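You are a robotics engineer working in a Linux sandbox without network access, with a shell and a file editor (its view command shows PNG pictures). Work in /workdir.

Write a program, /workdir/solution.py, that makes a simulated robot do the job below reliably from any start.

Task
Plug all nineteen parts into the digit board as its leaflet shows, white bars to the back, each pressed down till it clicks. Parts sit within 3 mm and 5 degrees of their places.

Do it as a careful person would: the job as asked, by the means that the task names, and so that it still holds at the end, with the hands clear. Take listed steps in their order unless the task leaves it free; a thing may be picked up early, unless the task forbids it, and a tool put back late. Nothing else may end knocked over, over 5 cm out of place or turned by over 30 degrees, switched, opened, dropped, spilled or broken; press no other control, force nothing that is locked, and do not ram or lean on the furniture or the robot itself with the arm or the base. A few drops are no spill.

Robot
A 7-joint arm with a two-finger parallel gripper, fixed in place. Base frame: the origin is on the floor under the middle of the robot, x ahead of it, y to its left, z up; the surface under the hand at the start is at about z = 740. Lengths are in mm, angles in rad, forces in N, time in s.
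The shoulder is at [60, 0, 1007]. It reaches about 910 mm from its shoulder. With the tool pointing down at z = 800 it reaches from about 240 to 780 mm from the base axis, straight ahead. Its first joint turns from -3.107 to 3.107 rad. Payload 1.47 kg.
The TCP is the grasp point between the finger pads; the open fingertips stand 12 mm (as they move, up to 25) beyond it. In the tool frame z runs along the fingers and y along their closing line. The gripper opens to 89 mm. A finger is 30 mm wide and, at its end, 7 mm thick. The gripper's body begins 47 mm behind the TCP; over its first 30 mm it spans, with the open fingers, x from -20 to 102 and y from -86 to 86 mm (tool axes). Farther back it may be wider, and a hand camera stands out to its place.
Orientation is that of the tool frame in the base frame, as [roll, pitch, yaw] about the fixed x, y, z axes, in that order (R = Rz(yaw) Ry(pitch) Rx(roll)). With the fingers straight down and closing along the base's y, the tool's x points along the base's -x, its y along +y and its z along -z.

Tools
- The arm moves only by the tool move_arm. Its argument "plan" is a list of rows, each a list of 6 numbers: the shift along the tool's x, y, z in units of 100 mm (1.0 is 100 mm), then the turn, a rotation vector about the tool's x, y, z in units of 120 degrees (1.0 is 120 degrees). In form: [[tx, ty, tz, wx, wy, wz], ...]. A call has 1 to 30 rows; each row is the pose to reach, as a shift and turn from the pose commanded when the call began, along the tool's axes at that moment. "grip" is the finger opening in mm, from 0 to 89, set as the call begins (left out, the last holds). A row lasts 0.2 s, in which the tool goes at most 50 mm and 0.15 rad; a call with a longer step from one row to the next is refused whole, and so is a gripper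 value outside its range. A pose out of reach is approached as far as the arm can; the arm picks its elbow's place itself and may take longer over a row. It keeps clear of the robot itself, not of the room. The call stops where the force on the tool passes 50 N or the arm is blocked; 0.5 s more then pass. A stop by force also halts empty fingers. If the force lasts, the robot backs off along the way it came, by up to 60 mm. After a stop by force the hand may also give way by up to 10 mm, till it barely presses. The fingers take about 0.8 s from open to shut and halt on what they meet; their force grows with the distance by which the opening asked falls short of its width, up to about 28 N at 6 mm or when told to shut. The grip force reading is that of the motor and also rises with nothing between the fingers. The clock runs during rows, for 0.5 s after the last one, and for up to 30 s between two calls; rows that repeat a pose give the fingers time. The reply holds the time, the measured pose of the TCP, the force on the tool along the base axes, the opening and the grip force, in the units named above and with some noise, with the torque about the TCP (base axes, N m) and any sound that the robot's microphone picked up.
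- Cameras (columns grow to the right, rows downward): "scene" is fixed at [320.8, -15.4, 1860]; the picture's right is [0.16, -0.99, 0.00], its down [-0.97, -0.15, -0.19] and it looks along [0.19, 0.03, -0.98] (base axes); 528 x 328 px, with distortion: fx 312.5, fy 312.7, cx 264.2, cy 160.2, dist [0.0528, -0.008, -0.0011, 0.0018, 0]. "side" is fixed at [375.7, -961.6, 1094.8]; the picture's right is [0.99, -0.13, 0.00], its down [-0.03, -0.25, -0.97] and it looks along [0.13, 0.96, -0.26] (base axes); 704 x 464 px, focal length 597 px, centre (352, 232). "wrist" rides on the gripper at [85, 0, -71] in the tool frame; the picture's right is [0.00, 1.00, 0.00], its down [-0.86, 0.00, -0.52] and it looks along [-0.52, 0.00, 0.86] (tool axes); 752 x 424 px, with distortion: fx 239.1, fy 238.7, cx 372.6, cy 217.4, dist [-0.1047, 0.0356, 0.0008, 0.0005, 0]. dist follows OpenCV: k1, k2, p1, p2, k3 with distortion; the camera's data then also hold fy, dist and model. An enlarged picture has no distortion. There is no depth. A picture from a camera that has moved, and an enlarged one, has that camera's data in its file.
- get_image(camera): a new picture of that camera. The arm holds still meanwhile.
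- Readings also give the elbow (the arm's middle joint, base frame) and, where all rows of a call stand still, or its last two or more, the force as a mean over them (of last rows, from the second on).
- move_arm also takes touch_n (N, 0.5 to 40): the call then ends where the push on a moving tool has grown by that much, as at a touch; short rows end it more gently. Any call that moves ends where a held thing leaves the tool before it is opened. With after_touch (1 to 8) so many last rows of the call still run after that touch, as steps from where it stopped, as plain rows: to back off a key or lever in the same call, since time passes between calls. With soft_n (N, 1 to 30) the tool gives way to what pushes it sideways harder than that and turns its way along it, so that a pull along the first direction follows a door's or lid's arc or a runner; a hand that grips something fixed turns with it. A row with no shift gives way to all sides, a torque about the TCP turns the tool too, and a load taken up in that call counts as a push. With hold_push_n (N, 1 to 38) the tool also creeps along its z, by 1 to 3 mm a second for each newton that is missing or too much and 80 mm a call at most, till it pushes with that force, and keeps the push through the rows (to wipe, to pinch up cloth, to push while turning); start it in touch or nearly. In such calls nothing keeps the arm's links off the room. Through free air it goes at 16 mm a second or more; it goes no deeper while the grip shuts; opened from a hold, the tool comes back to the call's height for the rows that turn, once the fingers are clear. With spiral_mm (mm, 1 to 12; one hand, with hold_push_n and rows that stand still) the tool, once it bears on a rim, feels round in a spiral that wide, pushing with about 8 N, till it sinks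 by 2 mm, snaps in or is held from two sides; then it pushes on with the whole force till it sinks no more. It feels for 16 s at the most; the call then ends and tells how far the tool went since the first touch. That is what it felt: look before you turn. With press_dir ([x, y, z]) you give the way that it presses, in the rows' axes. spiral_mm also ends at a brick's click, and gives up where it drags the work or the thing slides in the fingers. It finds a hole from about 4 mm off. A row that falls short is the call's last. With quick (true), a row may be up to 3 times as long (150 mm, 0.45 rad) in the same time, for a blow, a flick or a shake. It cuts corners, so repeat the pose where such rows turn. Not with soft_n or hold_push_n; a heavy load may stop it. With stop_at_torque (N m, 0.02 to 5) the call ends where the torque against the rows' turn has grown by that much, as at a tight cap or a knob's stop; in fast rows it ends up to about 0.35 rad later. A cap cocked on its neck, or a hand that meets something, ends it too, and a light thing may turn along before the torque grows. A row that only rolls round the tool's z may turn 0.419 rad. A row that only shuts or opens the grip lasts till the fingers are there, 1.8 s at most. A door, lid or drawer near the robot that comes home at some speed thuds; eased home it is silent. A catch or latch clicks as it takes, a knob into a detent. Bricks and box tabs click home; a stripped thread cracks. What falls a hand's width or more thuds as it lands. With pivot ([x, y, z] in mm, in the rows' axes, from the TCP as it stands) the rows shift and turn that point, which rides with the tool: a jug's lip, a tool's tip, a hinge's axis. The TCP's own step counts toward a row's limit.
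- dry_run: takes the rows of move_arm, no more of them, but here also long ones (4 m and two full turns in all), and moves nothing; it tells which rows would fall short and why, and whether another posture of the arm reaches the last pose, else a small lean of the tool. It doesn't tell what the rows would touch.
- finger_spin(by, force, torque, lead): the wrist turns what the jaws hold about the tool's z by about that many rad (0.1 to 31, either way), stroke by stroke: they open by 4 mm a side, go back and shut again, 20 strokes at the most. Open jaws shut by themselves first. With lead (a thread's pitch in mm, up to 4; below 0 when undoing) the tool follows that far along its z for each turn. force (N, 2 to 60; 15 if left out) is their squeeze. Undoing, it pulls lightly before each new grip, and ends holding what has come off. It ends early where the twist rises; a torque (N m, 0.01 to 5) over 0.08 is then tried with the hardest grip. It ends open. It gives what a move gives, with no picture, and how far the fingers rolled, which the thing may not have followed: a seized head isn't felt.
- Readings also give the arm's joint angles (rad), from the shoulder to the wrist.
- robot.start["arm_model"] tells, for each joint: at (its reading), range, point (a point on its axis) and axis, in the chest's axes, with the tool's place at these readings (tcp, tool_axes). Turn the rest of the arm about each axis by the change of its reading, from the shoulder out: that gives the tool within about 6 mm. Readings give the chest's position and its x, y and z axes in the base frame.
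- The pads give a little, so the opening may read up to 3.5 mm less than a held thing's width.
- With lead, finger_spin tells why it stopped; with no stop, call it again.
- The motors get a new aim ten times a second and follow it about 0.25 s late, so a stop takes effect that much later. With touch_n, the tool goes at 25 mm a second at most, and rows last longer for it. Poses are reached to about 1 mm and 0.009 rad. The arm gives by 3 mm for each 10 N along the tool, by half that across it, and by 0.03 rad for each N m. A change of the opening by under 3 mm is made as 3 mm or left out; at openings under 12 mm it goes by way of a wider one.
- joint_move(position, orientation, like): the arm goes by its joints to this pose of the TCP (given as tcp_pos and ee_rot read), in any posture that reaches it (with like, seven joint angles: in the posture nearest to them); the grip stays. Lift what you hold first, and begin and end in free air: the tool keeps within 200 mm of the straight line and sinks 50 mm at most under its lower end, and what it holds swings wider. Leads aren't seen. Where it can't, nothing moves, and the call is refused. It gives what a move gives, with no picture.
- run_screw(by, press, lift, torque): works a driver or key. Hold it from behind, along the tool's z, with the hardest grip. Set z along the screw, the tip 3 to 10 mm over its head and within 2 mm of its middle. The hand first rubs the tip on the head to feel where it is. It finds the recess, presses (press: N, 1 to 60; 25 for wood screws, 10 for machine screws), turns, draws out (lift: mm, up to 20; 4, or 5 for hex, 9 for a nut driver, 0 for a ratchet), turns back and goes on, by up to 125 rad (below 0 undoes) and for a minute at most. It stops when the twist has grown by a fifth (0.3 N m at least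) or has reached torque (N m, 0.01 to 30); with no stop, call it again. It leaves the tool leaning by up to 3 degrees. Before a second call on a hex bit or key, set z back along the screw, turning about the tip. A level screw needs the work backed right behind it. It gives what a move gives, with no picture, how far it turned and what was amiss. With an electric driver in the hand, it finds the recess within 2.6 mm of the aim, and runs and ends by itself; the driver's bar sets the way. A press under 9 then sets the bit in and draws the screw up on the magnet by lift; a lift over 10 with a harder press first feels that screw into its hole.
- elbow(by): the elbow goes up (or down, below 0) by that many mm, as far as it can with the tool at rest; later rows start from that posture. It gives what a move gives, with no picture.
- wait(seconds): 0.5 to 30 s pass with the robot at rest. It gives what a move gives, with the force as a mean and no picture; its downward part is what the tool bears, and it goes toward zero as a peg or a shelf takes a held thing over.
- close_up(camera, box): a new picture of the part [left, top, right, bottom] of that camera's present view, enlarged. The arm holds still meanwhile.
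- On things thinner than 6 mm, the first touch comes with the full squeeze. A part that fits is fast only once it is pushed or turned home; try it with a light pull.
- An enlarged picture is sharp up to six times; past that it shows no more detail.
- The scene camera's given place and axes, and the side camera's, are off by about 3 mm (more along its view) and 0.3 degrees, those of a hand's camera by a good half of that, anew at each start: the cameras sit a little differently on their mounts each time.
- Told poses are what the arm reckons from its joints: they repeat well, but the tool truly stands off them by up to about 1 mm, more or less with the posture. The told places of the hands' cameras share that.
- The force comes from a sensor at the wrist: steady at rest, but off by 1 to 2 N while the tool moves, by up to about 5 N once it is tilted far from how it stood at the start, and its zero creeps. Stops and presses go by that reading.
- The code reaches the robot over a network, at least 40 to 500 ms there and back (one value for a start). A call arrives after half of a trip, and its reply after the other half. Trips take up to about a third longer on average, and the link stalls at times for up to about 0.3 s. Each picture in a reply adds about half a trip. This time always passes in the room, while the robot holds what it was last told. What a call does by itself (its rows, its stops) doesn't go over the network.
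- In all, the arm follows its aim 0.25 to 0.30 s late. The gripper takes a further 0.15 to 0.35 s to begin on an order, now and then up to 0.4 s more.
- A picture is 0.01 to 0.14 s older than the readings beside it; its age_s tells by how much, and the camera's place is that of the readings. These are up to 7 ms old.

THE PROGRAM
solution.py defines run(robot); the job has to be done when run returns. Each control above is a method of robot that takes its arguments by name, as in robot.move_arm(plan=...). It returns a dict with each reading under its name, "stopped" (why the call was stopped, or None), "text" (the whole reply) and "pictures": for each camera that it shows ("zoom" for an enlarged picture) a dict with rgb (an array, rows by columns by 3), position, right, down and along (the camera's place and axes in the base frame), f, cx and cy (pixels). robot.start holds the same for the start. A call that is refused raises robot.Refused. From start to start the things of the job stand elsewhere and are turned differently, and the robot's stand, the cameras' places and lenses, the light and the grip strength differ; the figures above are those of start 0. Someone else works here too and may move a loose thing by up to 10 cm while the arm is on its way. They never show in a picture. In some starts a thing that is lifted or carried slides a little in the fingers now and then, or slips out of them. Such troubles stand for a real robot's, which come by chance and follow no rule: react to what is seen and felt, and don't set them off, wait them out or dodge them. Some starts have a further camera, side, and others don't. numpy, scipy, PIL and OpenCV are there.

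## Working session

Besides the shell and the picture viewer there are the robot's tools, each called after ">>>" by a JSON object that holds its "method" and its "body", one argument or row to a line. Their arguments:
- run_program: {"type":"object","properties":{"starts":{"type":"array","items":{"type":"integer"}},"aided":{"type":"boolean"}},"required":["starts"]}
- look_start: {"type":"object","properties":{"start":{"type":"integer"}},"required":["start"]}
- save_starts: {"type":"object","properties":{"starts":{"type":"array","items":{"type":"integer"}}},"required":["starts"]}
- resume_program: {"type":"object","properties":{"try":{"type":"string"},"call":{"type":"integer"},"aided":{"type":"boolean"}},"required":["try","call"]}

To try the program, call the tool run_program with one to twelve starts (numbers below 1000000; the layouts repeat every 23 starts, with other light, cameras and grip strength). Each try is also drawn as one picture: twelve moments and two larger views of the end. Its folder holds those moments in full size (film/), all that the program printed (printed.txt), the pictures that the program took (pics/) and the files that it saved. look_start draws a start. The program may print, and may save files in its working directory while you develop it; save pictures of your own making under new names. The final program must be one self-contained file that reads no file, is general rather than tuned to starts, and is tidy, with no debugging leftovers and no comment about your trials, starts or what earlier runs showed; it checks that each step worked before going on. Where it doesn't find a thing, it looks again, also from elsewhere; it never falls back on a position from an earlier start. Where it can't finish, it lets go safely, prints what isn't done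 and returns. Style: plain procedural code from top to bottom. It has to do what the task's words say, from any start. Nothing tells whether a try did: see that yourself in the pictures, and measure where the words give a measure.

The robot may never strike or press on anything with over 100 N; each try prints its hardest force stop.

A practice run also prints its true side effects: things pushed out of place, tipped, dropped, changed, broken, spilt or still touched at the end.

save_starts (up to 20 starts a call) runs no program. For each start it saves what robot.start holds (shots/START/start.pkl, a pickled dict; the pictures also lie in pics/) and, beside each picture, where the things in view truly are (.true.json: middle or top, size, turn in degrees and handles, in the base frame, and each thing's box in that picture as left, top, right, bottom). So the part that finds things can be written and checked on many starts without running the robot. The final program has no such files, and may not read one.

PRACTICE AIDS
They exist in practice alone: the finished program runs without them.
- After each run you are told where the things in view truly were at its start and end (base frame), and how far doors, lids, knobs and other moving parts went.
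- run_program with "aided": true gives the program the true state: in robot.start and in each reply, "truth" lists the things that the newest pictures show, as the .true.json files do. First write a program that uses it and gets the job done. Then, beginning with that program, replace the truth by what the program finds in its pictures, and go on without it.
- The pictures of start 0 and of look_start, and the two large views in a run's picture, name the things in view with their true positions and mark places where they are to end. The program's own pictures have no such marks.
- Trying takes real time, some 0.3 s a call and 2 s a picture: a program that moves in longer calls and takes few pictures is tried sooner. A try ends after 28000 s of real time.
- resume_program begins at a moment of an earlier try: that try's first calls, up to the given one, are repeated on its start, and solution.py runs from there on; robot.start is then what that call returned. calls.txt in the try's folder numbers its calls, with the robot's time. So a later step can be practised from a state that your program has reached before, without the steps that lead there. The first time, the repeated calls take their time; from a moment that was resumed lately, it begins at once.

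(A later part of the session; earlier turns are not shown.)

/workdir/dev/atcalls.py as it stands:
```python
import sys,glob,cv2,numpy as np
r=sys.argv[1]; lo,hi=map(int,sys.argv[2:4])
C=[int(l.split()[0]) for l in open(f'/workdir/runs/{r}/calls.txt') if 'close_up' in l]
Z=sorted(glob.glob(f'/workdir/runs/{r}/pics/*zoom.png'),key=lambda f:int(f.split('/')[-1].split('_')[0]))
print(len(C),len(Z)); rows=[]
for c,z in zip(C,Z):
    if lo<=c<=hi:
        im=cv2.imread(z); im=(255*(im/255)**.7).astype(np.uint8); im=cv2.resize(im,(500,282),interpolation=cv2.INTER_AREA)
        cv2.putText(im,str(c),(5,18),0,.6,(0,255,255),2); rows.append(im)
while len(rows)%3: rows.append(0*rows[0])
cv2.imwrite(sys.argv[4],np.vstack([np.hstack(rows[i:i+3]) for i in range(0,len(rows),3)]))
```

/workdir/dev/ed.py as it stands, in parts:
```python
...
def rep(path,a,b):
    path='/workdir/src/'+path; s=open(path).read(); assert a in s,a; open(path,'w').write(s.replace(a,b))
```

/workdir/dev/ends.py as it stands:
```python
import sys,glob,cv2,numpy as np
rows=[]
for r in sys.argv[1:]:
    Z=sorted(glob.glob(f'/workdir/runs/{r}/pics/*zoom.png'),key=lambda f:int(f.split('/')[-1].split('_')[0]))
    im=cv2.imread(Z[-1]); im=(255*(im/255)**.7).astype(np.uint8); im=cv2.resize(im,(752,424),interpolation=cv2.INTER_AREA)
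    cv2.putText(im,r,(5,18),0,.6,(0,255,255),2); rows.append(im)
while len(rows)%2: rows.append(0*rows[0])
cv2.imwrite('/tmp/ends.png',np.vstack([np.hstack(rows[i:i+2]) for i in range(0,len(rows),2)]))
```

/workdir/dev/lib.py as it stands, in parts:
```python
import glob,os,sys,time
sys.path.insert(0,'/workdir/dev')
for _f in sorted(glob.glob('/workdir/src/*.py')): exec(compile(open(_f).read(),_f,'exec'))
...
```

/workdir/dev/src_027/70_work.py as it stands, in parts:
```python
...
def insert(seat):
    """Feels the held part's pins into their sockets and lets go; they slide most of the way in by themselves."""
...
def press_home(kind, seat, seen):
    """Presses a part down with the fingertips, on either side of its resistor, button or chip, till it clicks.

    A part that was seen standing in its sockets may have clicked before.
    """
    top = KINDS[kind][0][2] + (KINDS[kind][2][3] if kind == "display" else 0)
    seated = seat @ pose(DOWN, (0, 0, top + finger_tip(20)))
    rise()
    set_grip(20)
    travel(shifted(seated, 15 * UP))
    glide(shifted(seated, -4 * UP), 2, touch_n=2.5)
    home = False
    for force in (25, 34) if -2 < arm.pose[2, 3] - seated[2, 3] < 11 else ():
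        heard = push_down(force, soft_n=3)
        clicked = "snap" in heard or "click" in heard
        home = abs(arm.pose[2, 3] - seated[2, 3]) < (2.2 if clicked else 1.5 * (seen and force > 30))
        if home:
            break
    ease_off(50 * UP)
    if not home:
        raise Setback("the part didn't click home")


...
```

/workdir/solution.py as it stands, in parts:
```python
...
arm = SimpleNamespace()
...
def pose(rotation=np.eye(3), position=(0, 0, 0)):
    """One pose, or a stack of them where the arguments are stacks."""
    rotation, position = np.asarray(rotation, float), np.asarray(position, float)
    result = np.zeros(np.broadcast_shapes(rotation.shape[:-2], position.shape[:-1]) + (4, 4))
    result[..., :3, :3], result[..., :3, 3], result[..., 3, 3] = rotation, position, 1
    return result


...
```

```bash
cd /workdir; for s in 61 64 51 53 54 59; do echo "=== $s clicks $(grep -c '^   press.*True' runs/030_start$s/printed.txt)"; grep -h "Trying\|While\|Not done\|SLIP\|dragplan\|heard\|^   press [23].*False\|^   press 34\|push.*True\|spiral.*True" runs/030_start$s/printed.txt | cut -c1-170; done; echo; grep -h '^   press [23]' runs/02[357]_start*/printed.txt runs/030*/printed.txt | awk '{print $3, $(NF-1)}' | python3 -c "
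import sys,numpy as np
a=np.array([l.split() for l in sys.stdin],float); print(len(a),np.percentile(a[:,0],[0,1,5,50,95,99,100]),np.percentile(a[:,1],[0,1,5,50,95,99,100]))"; grep -B8 -A6 "in the way" runs/030_start64/printed.txt | cut -c1-220
```

```text
=== 61 clicks 19
   SLIP 34.9 [373.6 262.6 837.9]
Trying again with the display part: the part slipped.
Trying again with the beige part: the part isn't where it was.
  dragplan cost 19.2 way [-54. -45.   0.] lean 38
   SLIP 22.8 [621.5 -84.7 845.6]
Trying again with the beige part: the part slipped.
=== 64 clicks 19
   SLIP 23.2 [325.7  39.8 832.1]
Trying again with the beige part: the part slipped.
   SLIP 22.4 [395.2  47.8 842.1]
Trying again with the blue part: the part slipped.
=== 51 clicks 19
   SLIP 22.8 [ 344.9 -320.6  845.5]
Trying again with the beige part: the part slipped.
Trying again with the beige part: the fingers met something on the way down.
   SLIP 21.2 [ 348.4 -180.7  839.9]
Trying again with the beige part: the part slipped.
   SLIP 22.8 [414.  163.8 843.9]
Trying again with the beige part: the part slipped.
  dragplan cost 24.7 way [-45.   0.   0.] lean 50
   SLIP 22.8 [ 390.8 -212.9  781.7]
Trying again with the blue part: the part slipped.
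=== 53 clicks 19
Trying again with the beige part: the part isn't where it was.
  dragplan cost 24.3 way [-39.  22.   0.] lean 38
=== 54 clicks 19
Trying again with the beige part: the part isn't where it was.
=== 59 clicks 19
   SLIP 22.3 [505.3  94.5 851.1]
Trying again with the green part: the part slipped.

456 [-1.3 -0.9 -0.8 -0.1  0.6  0.7  0.7] [14.   14.3  18.25 20.4  20.9  21.44 27.9 ]
```

```bash
cd /workdir && for f in runs/02[357]_start*/printed.txt runs/030*/printed.txt; do awk -v f=$(echo $f | cut -d/ -f2) '/^== /{k=$0} /touch 2.5/{t=$0} /^   press [23]/{w=$(NF-1); if (w<17.5||w>21.6) print f, substr(k,1,24), t, $0}' $f; done | cut -c1-200; python3 dev/atcalls.py 028_start64 73 145 /tmp/a.png >/dev/null; python3 dev/atcalls.py 028_start64 79 98 /tmp/a.png
```

```text
023_start16 == beige [-28. -46.] t=6    touch 2.5 off [-0.12 -0.11  4.8 ] [-0.3, 0.5, 0.2]    press 25 -0.3 [-4.3, 2.2, 24.9] 14.3 True
023_start16 == beige [-56. -46.] t=6    touch 2.5 off [0.28 0.07 5.  ] [-0.2, 0.7, 0.2]    press 25 -0.3 [-3.3, 1.6, 24.5] 14.0 True
023_start16 == beige [-84. -46.] t=7    touch 2.5 off [-0.22  0.15  4.9 ] [-0.1, 0.7, -0.2]    press 25 -0.3 [-4.0, 2.2, 24.5] 14.0 True
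023_start22 == display [   0. -118.]    touch 2.5 off [-0.06 -0.14  5.  ] [0.8, 0.4, 1.2]    press 25 -0.3 [-2.8, 2.2, 24.3] 14.5 True
023_start7 == display [   0. -118.]    touch 2.5 off [0.12 0.25 4.91] [-0.3, 0.1, 0.7]    press 25 -0.5 [-3.0, 1.2, 24.8] 14.3 True
025_start47 == blue [-63. 138.] t=12    touch 2.5 off [0.2  0.54 5.4 ] [0.2, 0.3, 0.6]    press 25 -0.0 [-1.4, -2.0, 24.6] 16.3 True
025_start47 == black [-72.  22.] t=1    touch 2.5 off [ 0.38 -0.45  5.4 ] [0.4, 0.2, -0.2]    press 25 -0.0 [-1.1, -2.4, 22.9] 14.4 True
025_start49 == display [  -0. -118.]    touch 2.5 off [0.4  0.34 5.72] [0.3, -0.2, 0.4]    press 25 0.2 [-0.9, 1.4, 24.2] 17.0 True
025_start50 == green [21. 84.] t=939    touch 2.5 off [0.83 0.21 5.13] [-0.6, 0.1, 0.6]    press 25 -0.2 [-2.4, -1.6, 23.5] 15.2 True
025_start50 == green [-63.  84.] t=1    touch 2.5 off [0.43 0.34 5.13] [0.1, 0.2, 0.9]    press 25 -0.1 [-2.3, -1.3, 23.5] 16.1 True
025_start50 == blue [ 63. 138.] t=11    touch 2.5 off [0.78 0.04 5.03] [-0.1, 0.4, 1.3]    press 25 -1.3 [-3.2, -2.7, 22.5] 25.1 True
025_start50 == blue [-21. 138.] t=13    touch 2.5 off [ 0.08 -0.43  5.13] [0.1, -0.1, 0.5]    press 25 -0.3 [-3.1, -2.5, 24.2] 16.4 True
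025_start50 == blue [-63. 138.] t=13    touch 2.5 off [-0.02 -0.06  5.23] [0.2, 0.1, 0.8]    press 25 0.0 [-2.4, -1.9, 23.5] 16.4 True
025_start52 == blue [ 63. 138.] t=10    touch 2.5 off [0.06 0.15 5.42] [0.5, 0.4, 0.5]    press 25 -0.1 [-2.0, -0.4, 23.5] 15.9 True
025_start52 == blue [-63. 138.] t=13    touch 2.5 off [-0.14  0.28  5.62] [1.0, 0.2, 0.5]    press 25 0.3 [-0.9, -0.2, 23.0] 15.9 True
025_start52 == black [-72.  22.] t=1    touch 2.5 off [-0.07 -0.12  5.52] [0.8, -0.1, 0.3]    press 25 0.0 [-1.7, -1.1, 23.4] 16.3 True
027_start55 == blue [ 63. 138.] t=94    touch 2.5 off [-0.21  0.46  5.67] [0.2, 0.0, 0.3]    press 25 0.7 [-2.5, -0.3, 23.6] 16.0 True
027_start55 == blue [ 21. 138.] t=10    touch 2.5 off [0.09 0.28 5.87] [0.2, 0.1, 0.5]    press 25 0.6 [-4.5, -1.9, 25.2] 16.3 True
027_start55 == black [-72.  22.] t=1    touch 2.5 off [ 0.83 -0.08  5.57] [0.4, 0.5, 0.1]    press 25 0.1 [-2.9, 0.5, 23.1] 15.2 True
027_start56 == display [   0. -118.]    touch 2.5 off [ 0.06 -0.56  5.8 ] [0.3, 0.3, 1.3]    press 25 -0.9 [-1.6, -1.3, 21.4] 27.9 True
027_start60 == display [  -0. -118.]    touch 2.5 off [ 0.26 -0.32  4.65] [-0.6, 0.3, 0.7]    press 25 -0.9 [-4.1, 0.5, 24.1] 16.8 True
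027_start69 == blue [-63. 138.] t=14    touch 2.5 off [ 0.5  -0.33  4.89] [-0.4, -1.0, 1.1]    press 25 -0.5 [-4.0, -2.1, 25.3] 14.3 True
030_start53 == display [   0. -118.]    touch 2.5 off [ 0.17 -0.03  5.54] [-0.5, 0.2, 1.2]    press 25 -0.7 [-2.8, 0.4, 23.0] 22.1 True
030_start59 == decoder [ 0. 22.] t=1    touch 2.5 off [ 0.31 -0.11  5.7 ] [-0.1, 0.0, 1.4]    press 25 -0.4 [-6.1, 0.7, 26.5] 24.4 True
030_start64 == blue [ 63. 138.] t=93    touch 2.5 off [ 0.53 -0.08  5.3 ] [-0.2, -0.3, 1.4]    press 25 -0.5 [-4.6, -2.3, 24.1] 22.1 True
030_start64 == blue [ 21. 138.] t=98    touch 2.5 off [ 0.03 -0.13  5.5 ] [0.1, 0.2, 1.4]    press 25 0.1 [-3.4, -1.7, 24.3] 14.3 True
163 163
```

View /tmp/a.png

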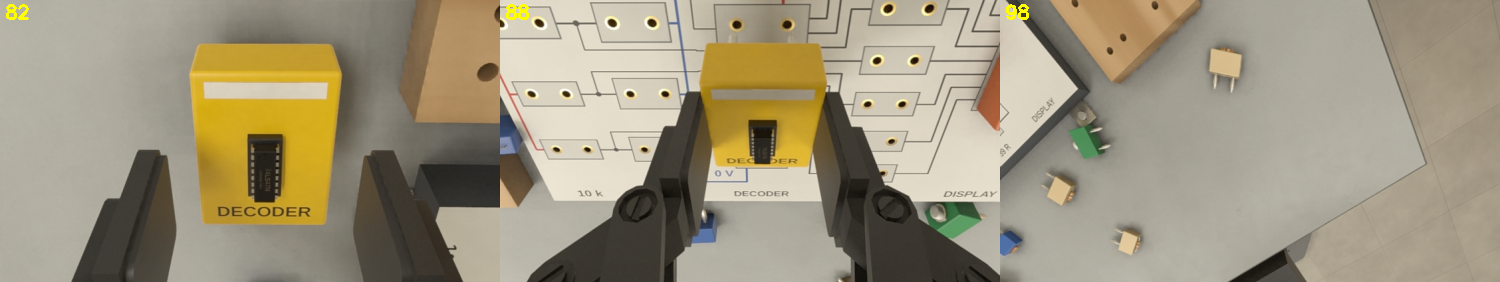

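```bash
cd /workdir && cat > /tmp/e3.py <<'EOF'
import sys; sys.path.insert(0,'/workdir/dev')
from ed import *
rep('70_work.py','''        clicked = "snap" in heard or "click" in heard
        home = abs(arm.pose[2, 3] - seated[2, 3]) < (2.2 if clicked else 1.5 * (seen and force > 30))
''','''        clicked, proud = "snap" in heard or "click" in heard, arm.pose[2, 3] - seated[2, 3]
        home = (clicked and -6 < proud < 2.2) or (seen and force > 30 and -3 < proud < 1.5)
''')
rep('70_work.py','''    A part that was seen standing in its sockets may have clicked before.
''','''    A part that was seen standing in its sockets may have clicked before. Fingers that spread let the hand sink lower.
''')
EOF
python3 /tmp/e3.py && sh dev/build.sh clean && awk 'length>120' solution.py; cp solution.py dev/solution_031.py; cp -r src dev/src_031; grep -n -A24 "^def press_home" solution.py
```

```text
1605:def press_home(kind, seat, seen):
1606-    """Presses a part down with the fingertips, on either side of its resistor, button or chip, till it clicks.
1607-
1608-    A part that was seen standing in its sockets may have clicked before. Fingers that spread let the hand sink lower.
1609-    """
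1610-    top = KINDS[kind][0][2] + (KINDS[kind][2][3] if kind == "display" else 0)
1611-    seated = seat @ pose(DOWN, (0, 0, top + finger_tip(20)))
1612-    rise()
1613-    set_grip(20)
1614-    travel(shifted(seated, 15 * UP))
1615-    glide(shifted(seated, -4 * UP), 2, touch_n=2.5)
1616-    home = False
1617-    for force in (25, 34) if -2 < arm.pose[2, 3] - seated[2, 3] < 11 else ():
1618-        heard = push_down(force, soft_n=3)
1619-        clicked, proud = "snap" in heard or "click" in heard, arm.pose[2, 3] - seated[2, 3]
1620-        home = (clicked and -6 < proud < 2.2) or (seen and force > 30 and -3 < proud < 1.5)
1621-        if home:
1622-            break
1623-    ease_off(50 * UP)
1624-    if not home:
1625-        raise Setback("the part didn't click home")
1626-
1627-
1628-def set_down():
1629-    """Lowers the held part till it touches, lets go, and notes where it lies."""
```

>>> {"method": "run_program", "body": {
  "starts": [62,68,70,71,72,73],
  "aided": false
}}

```text
start 62: the program ran to its end; ended at 1492 s after 849 calls; force stops 0; side effects: none; picture: runs/031_start62/film.png
truly, at the start (base frame, mm): decoder block middle [315.0, -45.0, 760.0], turned 14.0 degrees; display block middle [580.0, -514.0, 760.0], turned -5.0 degrees; beige resistor block middle [392.0, -19.0, 747.0], turned 54.0 degrees; beige resistor block middle [756.0, -498.0, 747.0], turned -7.0 degrees; beige resistor block middle [413.0, -327.0, 747.0], turned 164.0 degrees; beige resistor block middle [815.0, -432.0, 747.0], turned -104.0 degrees; beige resistor block middle [416.0, -431.0, 747.0], turned 40.0 degrees; beige resistor block middle [733.0, -283.0, 747.0], turned 72.0 degrees; beige resistor block middle [452.0, -246.0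, 747.0], turned 8.0 degrees; green button block middle [363.0, 47.0, 749.0], turned 1.0 degrees; blue resistor block middle [648.0, 215.0, 747.0], turned -81.0 degrees; green button block middle [458.0, -78.0, 749.0], turned -156.0 degrees; blue resistor block middle [403.0, 119.0, 747.0], turned 22.0 degrees; green button block middle [731.0, -63.0, 749.0], turned -39.0 degrees; blue resistor block middle [357.0, -129.0, 747.0], turned -37.0 degrees; green button block middle [674.0, -503.0, 749.0], turned 63.0 degrees
truly, at the end (base frame, mm): decoder block middle [590.0, -118.0, 771.0], turned -90.0 degrees; display block middle [590.0, -258.0, 771.0], turned -89.0 degrees; beige resistor block middle [646.0, -186.0, 769.0], turned 90.0 degrees; beige resistor block middle [590.0, -186.0, 769.0], turned 91.0 degrees; beige resistor block middle [674.0, -186.0, 769.0], turned 91.0 degrees; beige resistor block middle [618.0, -186.0, 769.0], turned 90.0 degrees; beige resistor block middle [506.0, -186.0, 769.0], turned 90.0 degrees; beige resistor block middle [562.0, -186.0, 769.0], turned 90.0 degrees; beige resistor block middle [534.0, -186.0, 769.0], turned 90.0 degrees; green button block middle [653.0, -56.0, 770.0], turned 90.0 degrees; blue resistor block middle [611.0, -2.0, 769.0], turned 90.0 degrees; green button block middle [527.0, -56.0, 770.0], turned 90.0 degrees; blue resistor block middle [527.0, -2.0, 769.0], turned 90.0 degrees; green button block middle [611.0, -56.0, 770.0], turned 90.0 degrees; blue resistor block middle [653.0, -2.0, 769.0], turned 90.0 degrees; green button block middle [569.0, -56.0, 770.0], turned 90.0 degrees

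start 68: the program ran to its end; ended at 1528 s after 888 calls; force stops 0; side effects: none; picture: runs/031_start68/film.png
truly, at the start (base frame, mm): decoder block middle [318.0, 185.0, 760.0], turned 25.0 degrees; display block middle [862.0, -351.0, 760.0], turned -97.0 degrees; beige resistor block middle [732.0, -74.0, 747.0], turned -161.0 degrees; beige resistor block middle [721.0, -262.0, 747.0], turned 84.0 degrees; beige resistor block middle [358.0, -253.0, 747.0], turned 19.0 degrees; beige resistor block middle [293.0, -186.0, 747.0], turned -18.0 degrees; beige resistor block middle [772.0, -387.0, 747.0], turned 163.0 degrees; beige resistor block middle [609.0, -475.0, 747.0], turned -23.0 degrees; beige resistor block middle [516.0, -490.0, 747.0], turned -174.0 degrees; green button block middle [759.0, 159.0, 749.0], turned -101.0 degrees; blue resistor block middle [568.0, 284.0, 747.0], turned 89.0 degrees; green button block middle [365.0, -160.0, 749.0], turned 11.0 degrees; blue resistor block middle [742.0, -10.0, 747.0], turned 145.0 degrees; green button block middle [429.0, 275.0, 749.0], turned -15.0 degrees; blue resistor block middle [310.0, 51.0, 747.0], turned -153.0 degrees; green button block middle [750.0, -450.0, 749.0], turned -119.0 degrees
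truly, at the end (base frame, mm): decoder block middle [590.0, -68.0, 771.0], turned -90.0 degrees; display block middle [590.0, -208.0, 771.0], turned -90.0 degrees; beige resistor block middle [674.0, -136.0, 769.0], turned 90.0 degrees; beige resistor block middle [534.0, -136.0, 769.0], turned 90.0 degrees; beige resistor block middle [618.0, -136.0, 769.0], turned 90.0 degrees; beige resistor block middle [562.0, -136.0, 769.0], turned 91.0 degrees; beige resistor block middle [506.0, -136.0, 769.0], turned 90.0 degrees; beige resistor block middle [646.0, -136.0, 769.0], turned 91.0 degrees; beige resistor block middle [590.0, -136.0, 769.0], turned 90.0 degrees; green button block middle [611.0, -6.0, 770.0], turned -90.0 degrees; blue resistor block middle [569.0, 48.0, 769.0], turned 90.0 degrees; green button block middle [653.0, -6.0, 770.0], turned 90.0 degrees; blue resistor block middle [611.0, 48.0, 769.0], turned 90.0 degrees; green button block middle [569.0, -6.0, 770.0], turned 90.0 degrees; blue resistor block middle [653.0, 48.0, 769.0], turned 90.0 degrees; green button block middle [527.0, -6.0, 770.0], turned 90.0 degrees
Trying again with the decoder part: the part slipped.
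Trying again with the beige part: the part slipped.

start 70: the program ran to its end; ended at 1348 s after 776 calls; force stops 0; side effects: none; picture: runs/031_start70/film.png
truly, at the start (base frame, mm): decoder block middle [554.0, 474.0, 760.0], turned -179.0 degrees; display block middle [539.0, -269.0, 760.0], turned 84.0 degrees; beige resistor block middle [783.0, 383.0, 747.0], turned 135.0 degrees; beige resistor block middle [624.0, -286.0, 747.0], turned 16.0 degrees; beige resistor block middle [751.0, -104.0, 747.0], turned 175.0 degrees; beige resistor block middle [730.0, 2.0, 747.0], turned -2.0 degrees; beige resistor block middle [340.0, -32.0, 747.0], turned 56.0 degrees; beige resistor block middle [542.0, -241.0, 747.0], turned 3.0 degrees; beige resistor block middle [414.0, -107.0, 747.0], turned 179.0 degrees; green button block middle [348.0, 46.0, 749.0], turned 47.0 degrees; blue resistor block middle [429.0, 420.0, 747.0], turned 93.0 degrees; green button block middle [448.0, 172.0, 749.0], turned 175.0 degrees; blue resistor block middle [351.0, 278.0, 747.0], turned -23.0 degrees; green button block middle [416.0, 67.0, 749.0], turned 151.0 degrees; blue resistor block middle [378.0, 400.0, 747.0], turned -97.0 degrees; green button block middle [513.0, -72.0, 754.0], turned 0.0 degrees
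truly, at the end (base frame, mm): decoder block middle [590.0, 132.0, 771.0], turned -90.0 degrees; display block middle [590.0, -8.0, 771.0], turned -90.0 degrees; beige resistor block middle [618.0, 64.0, 769.0], turned 90.0 degrees; beige resistor block middle [590.0, 64.0, 769.0], turned 89.0 degrees; beige resistor block middle [562.0, 64.0, 769.0], turned 90.0 degrees; beige resistor block middle [534.0, 64.0, 769.0], turned 90.0 degrees; beige resistor block middle [646.0, 64.0, 769.0], turned 90.0 degrees; beige resistor block middle [506.0, 64.0, 769.0], turned -90.0 degrees; beige resistor block middle [674.0, 64.0, 769.0], turned 90.0 degrees; green button block middle [653.0, 194.0, 770.0], turned 90.0 degrees; blue resistor block middle [569.0, 248.0, 769.0], turned -90.0 degrees; green button block middle [527.0, 194.0, 770.0], turned 90.0 degrees; blue resistor block middle [527.0, 248.0, 769.0], turned 90.0 degrees; green button block middle [569.0, 194.0, 770.0], turned 90.0 degrees; blue resistor block middle [653.0, 248.0, 769.0], turned 90.0 degrees; green button block middle [611.0, 194.0, 770.0], turned -90.0 degrees

start 71: the program ran to its end; ended at 1366 s after 790 calls; force stops 0; side effects: none; picture: runs/031_start71/film.png
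truly, at the start (base frame, mm): decoder block middle [760.0, 178.0, 763.0], turned -81.0 degrees; display block middle [682.0, -466.0, 760.0], turned 53.0 degrees; beige resistor block middle [368.0, -49.0, 747.0], turned 49.0 degrees; beige resistor block middle [374.0, -130.0, 747.0], turned 8.0 degrees; beige resistor block middle [737.0, -59.0, 747.0], turned -2.0 degrees; beige resistor block middle [720.0, -255.0, 747.0], turned -9.0 degrees; beige resistor block middle [309.0, -289.0, 747.0], turned -74.0 degrees; beige resistor block middle [377.0, -373.0, 747.0], turned 126.0 degrees; beige resistor block middle [805.0, -366.0, 747.0], turned -29.0 degrees; green button block middle [356.0, 235.0, 749.0], turned 54.0 degrees; blue resistor block middle [415.0, 169.0, 747.0], turned -115.0 degrees; green button block middle [333.0, 69.0, 749.0], turned -6.0 degrees; blue resistor block middle [400.0, 17.0, 747.0], turned 78.0 degrees; green button block middle [389.0, 98.0, 749.0], turned 81.0 degrees; blue resistor block middle [723.0, 72.0, 747.0], turned 179.0 degrees; green button block middle [599.0, -443.0, 749.0], turned 8.0 degrees
truly, at the end (base frame, mm): decoder block middle [590.0, -68.0, 771.0], turned -90.0 degrees; display block middle [590.0, -208.0, 771.0], turned -90.0 degrees; beige resistor block middle [534.0, -136.0, 769.0], turned 90.0 degrees; beige resistor block middle [674.0, -136.0, 769.0], turned 90.0 degrees; beige resistor block middle [562.0, -136.0, 769.0], turned 90.0 degrees; beige resistor block middle [590.0, -136.0, 769.0], turned 90.0 degrees; beige resistor block middle [646.0, -136.0, 769.0], turned 91.0 degrees; beige resistor block middle [618.0, -136.0, 769.0], turned 90.0 degrees; beige resistor block middle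 [506.0, -136.0, 769.0], turned 90.0 degrees; green button block middle [611.0, -6.0, 770.0], turned 90.0 degrees; blue resistor block middle [653.0, 48.0, 769.0], turned 90.0 degrees; green button block middle [653.0, -6.0, 770.0], turned 90.0 degrees; blue resistor block middle [569.0, 48.0, 769.0], turned 90.0 degrees; green button block middle [527.0, -6.0, 770.0], turned 91.0 degrees; blue resistor block middle [527.0, 48.0, 769.0], turned 90.0 degrees; green button block middle [569.0, -6.0, 770.0], turned 90.0 degrees

start 72: the program ran to its end; ended at 1474 s after 831 calls; force stops 0; side effects: none; picture: runs/031_start72/film.png
truly, at the start (base frame, mm): decoder block middle [680.0, 167.0, 766.0], turned -90.0 degrees; display block middle [442.0, -488.0, 760.0], turned 72.0 degrees; beige resistor block middle [435.0, 268.0, 747.0], turned -85.0 degrees; beige resistor block middle [313.0, -313.0, 747.0], turned 115.0 degrees; beige resistor block middle [360.0, -168.0, 747.0], turned 60.0 degrees; beige resistor block middle [436.0, -420.0, 747.0], turned 1.0 degrees; beige resistor block middle [439.0, -209.0, 747.0], turned -2.0 degrees; beige resistor block middle [764.0, -418.0, 747.0], turned 179.0 degrees; beige resistor block middle [647.0, -465.0, 747.0], turned -163.0 degrees; green button block middle [382.0, -4.0, 749.0], turned -179.0 degrees; blue resistor block middle [410.0, 90.0, 747.0], turned -57.0 degrees; green button block middle [758.0, 164.0, 749.0], turned 94.0 degrees; blue resistor block middle [658.0, 271.0, 747.0], turned -25.0 degrees; green button block middle [743.0, 72.0, 749.0], turned -13.0 degrees; blue resistor block middle [735.0, -122.0, 747.0], turned 38.0 degrees; green button block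 middle [417.0, -128.0, 749.0], turned -171.0 degrees
truly, at the end (base frame, mm): decoder block middle [590.0, -68.0, 771.0], turned -90.0 degrees; display block middle [590.0, -208.0, 771.0], turned -90.0 degrees; beige resistor block middle [646.0, -136.0, 769.0], turned 90.0 degrees; beige resistor block middle [506.0, -136.0, 769.0], turned 90.0 degrees; beige resistor block middle [562.0, -136.0, 769.0], turned 90.0 degrees; beige resistor block middle [618.0, -136.0, 769.0], turned 90.0 degrees; beige resistor block middle [674.0, -136.0, 769.0], turned 90.0 degrees; beige resistor block middle [534.0, -136.0, 769.0], turned -90.0 degrees; beige resistor block middle [590.0, -136.0, 769.0], turned 90.0 degrees; green button block middle [611.0, -6.0, 770.0], turned 90.0 degrees; blue resistor block middle [527.0, 48.0, 769.0], turned 91.0 degrees; green button block middle [569.0, -6.0, 770.0], turned 90.0 degrees; blue resistor block middle [569.0, 48.0, 769.0], turned 89.0 degrees; green button block middle [527.0, -6.0, 770.0], turned 90.0 degrees; blue resistor block middle [653.0, 48.0, 769.0], turned 90.0 degrees; green button block middle [653.0, -6.0, 770.0], turned 90.0 degrees
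Trying again with the beige part: the part isn't where it was.

start 73: the program ran to its end; ended at 1281 s after 803 calls; force stops 0; side effects: none; picture: runs/031_start73/film.png
truly, at the start (base frame, mm): decoder block middle [306.0, 470.0, 760.0], turned 68.0 degrees; display block middle [569.0, -154.0, 760.0], turned 58.0 degrees; beige resistor block middle [531.0, 393.0, 761.0], turned -89.0 degrees; beige resistor block middle [756.0, 3.0, 747.0], turned -62.0 degrees; beige resistor block middle [413.0, -18.0, 747.0], turned 53.0 degrees; beige resistor block middle [426.0, -101.0, 747.0], turned 132.0 degrees; beige resistor block middle [339.0, -54.0, 747.0], turned 83.0 degrees; beige resistor block middle [421.0, 170.0, 747.0], turned -152.0 degrees; beige resistor block middle [816.0, -28.0, 747.0], turned 111.0 degrees; green button block middle [519.0, 576.0, 749.0], turned -65.0 degrees; blue resistor block middle [307.0, 358.0, 747.0], turned -13.0 degrees; green button block middle [395.0, 260.0, 749.0], turned 117.0 degrees; blue resistor block middle [414.0, 329.0, 747.0], turned 140.0 degrees; green button block middle [729.0, 220.0, 749.0], turned 21.0 degrees; blue resistor block middle [389.0, 412.0, 747.0], turned -109.0 degrees; green button block middle [354.0, 57.0, 749.0], turned 81.0 degrees
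truly, at the end (base frame, mm): decoder block middle [590.0, 232.0, 771.0], turned -90.0 degrees; display block middle [590.0, 92.0, 771.0], turned -90.0 degrees; beige resistor block middle [590.0, 164.0, 769.0], turned -90.0 degrees; beige resistor block middle [534.0, 164.0, 769.0], turned -90.0 degrees; beige resistor block middle [646.0, 164.0, 769.0], turned 90.0 degrees; beige resistor block middle [618.0, 164.0, 769.0], turned 90.0 degrees; beige resistor block middle [562.0, 164.0, 769.0], turned 90.0 degrees; beige resistor block middle [674.0, 164.0, 769.0], turned 90.0 degrees; beige resistor block middle [506.0, 164.0, 769.0], turned 91.0 degrees; green button block middle [569.0, 294.0, 770.0], turned 89.0 degrees; blue resistor block middle [569.0, 348.0, 769.0], turned 91.0 degrees; green button block middle [527.0, 294.0, 770.0], turned 90.0 degrees; blue resistor block middle [527.0, 348.0, 769.0], turned 90.0 degrees; green button block middle [611.0, 294.0, 770.0], turned 90.0 degrees; blue resistor block middle [653.0, 348.0, 769.0], turned 90.0 degrees; green button block middle [653.0, 294.0, 770.0], turned 90.0 degrees
Trying again with the beige part: the part isn't where it was.
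```

```bash
cd /workdir && cmp solution.py dev/solution_031.py && echo same && python3 dev/ends.py 031_start62 031_start68 031_start70 031_start71 031_start72 031_start73 && ls -la /tmp/ends.png
```

```text
same
-rw-r--r-- 1 agent agent 2978298 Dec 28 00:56 /tmp/ends.png
```

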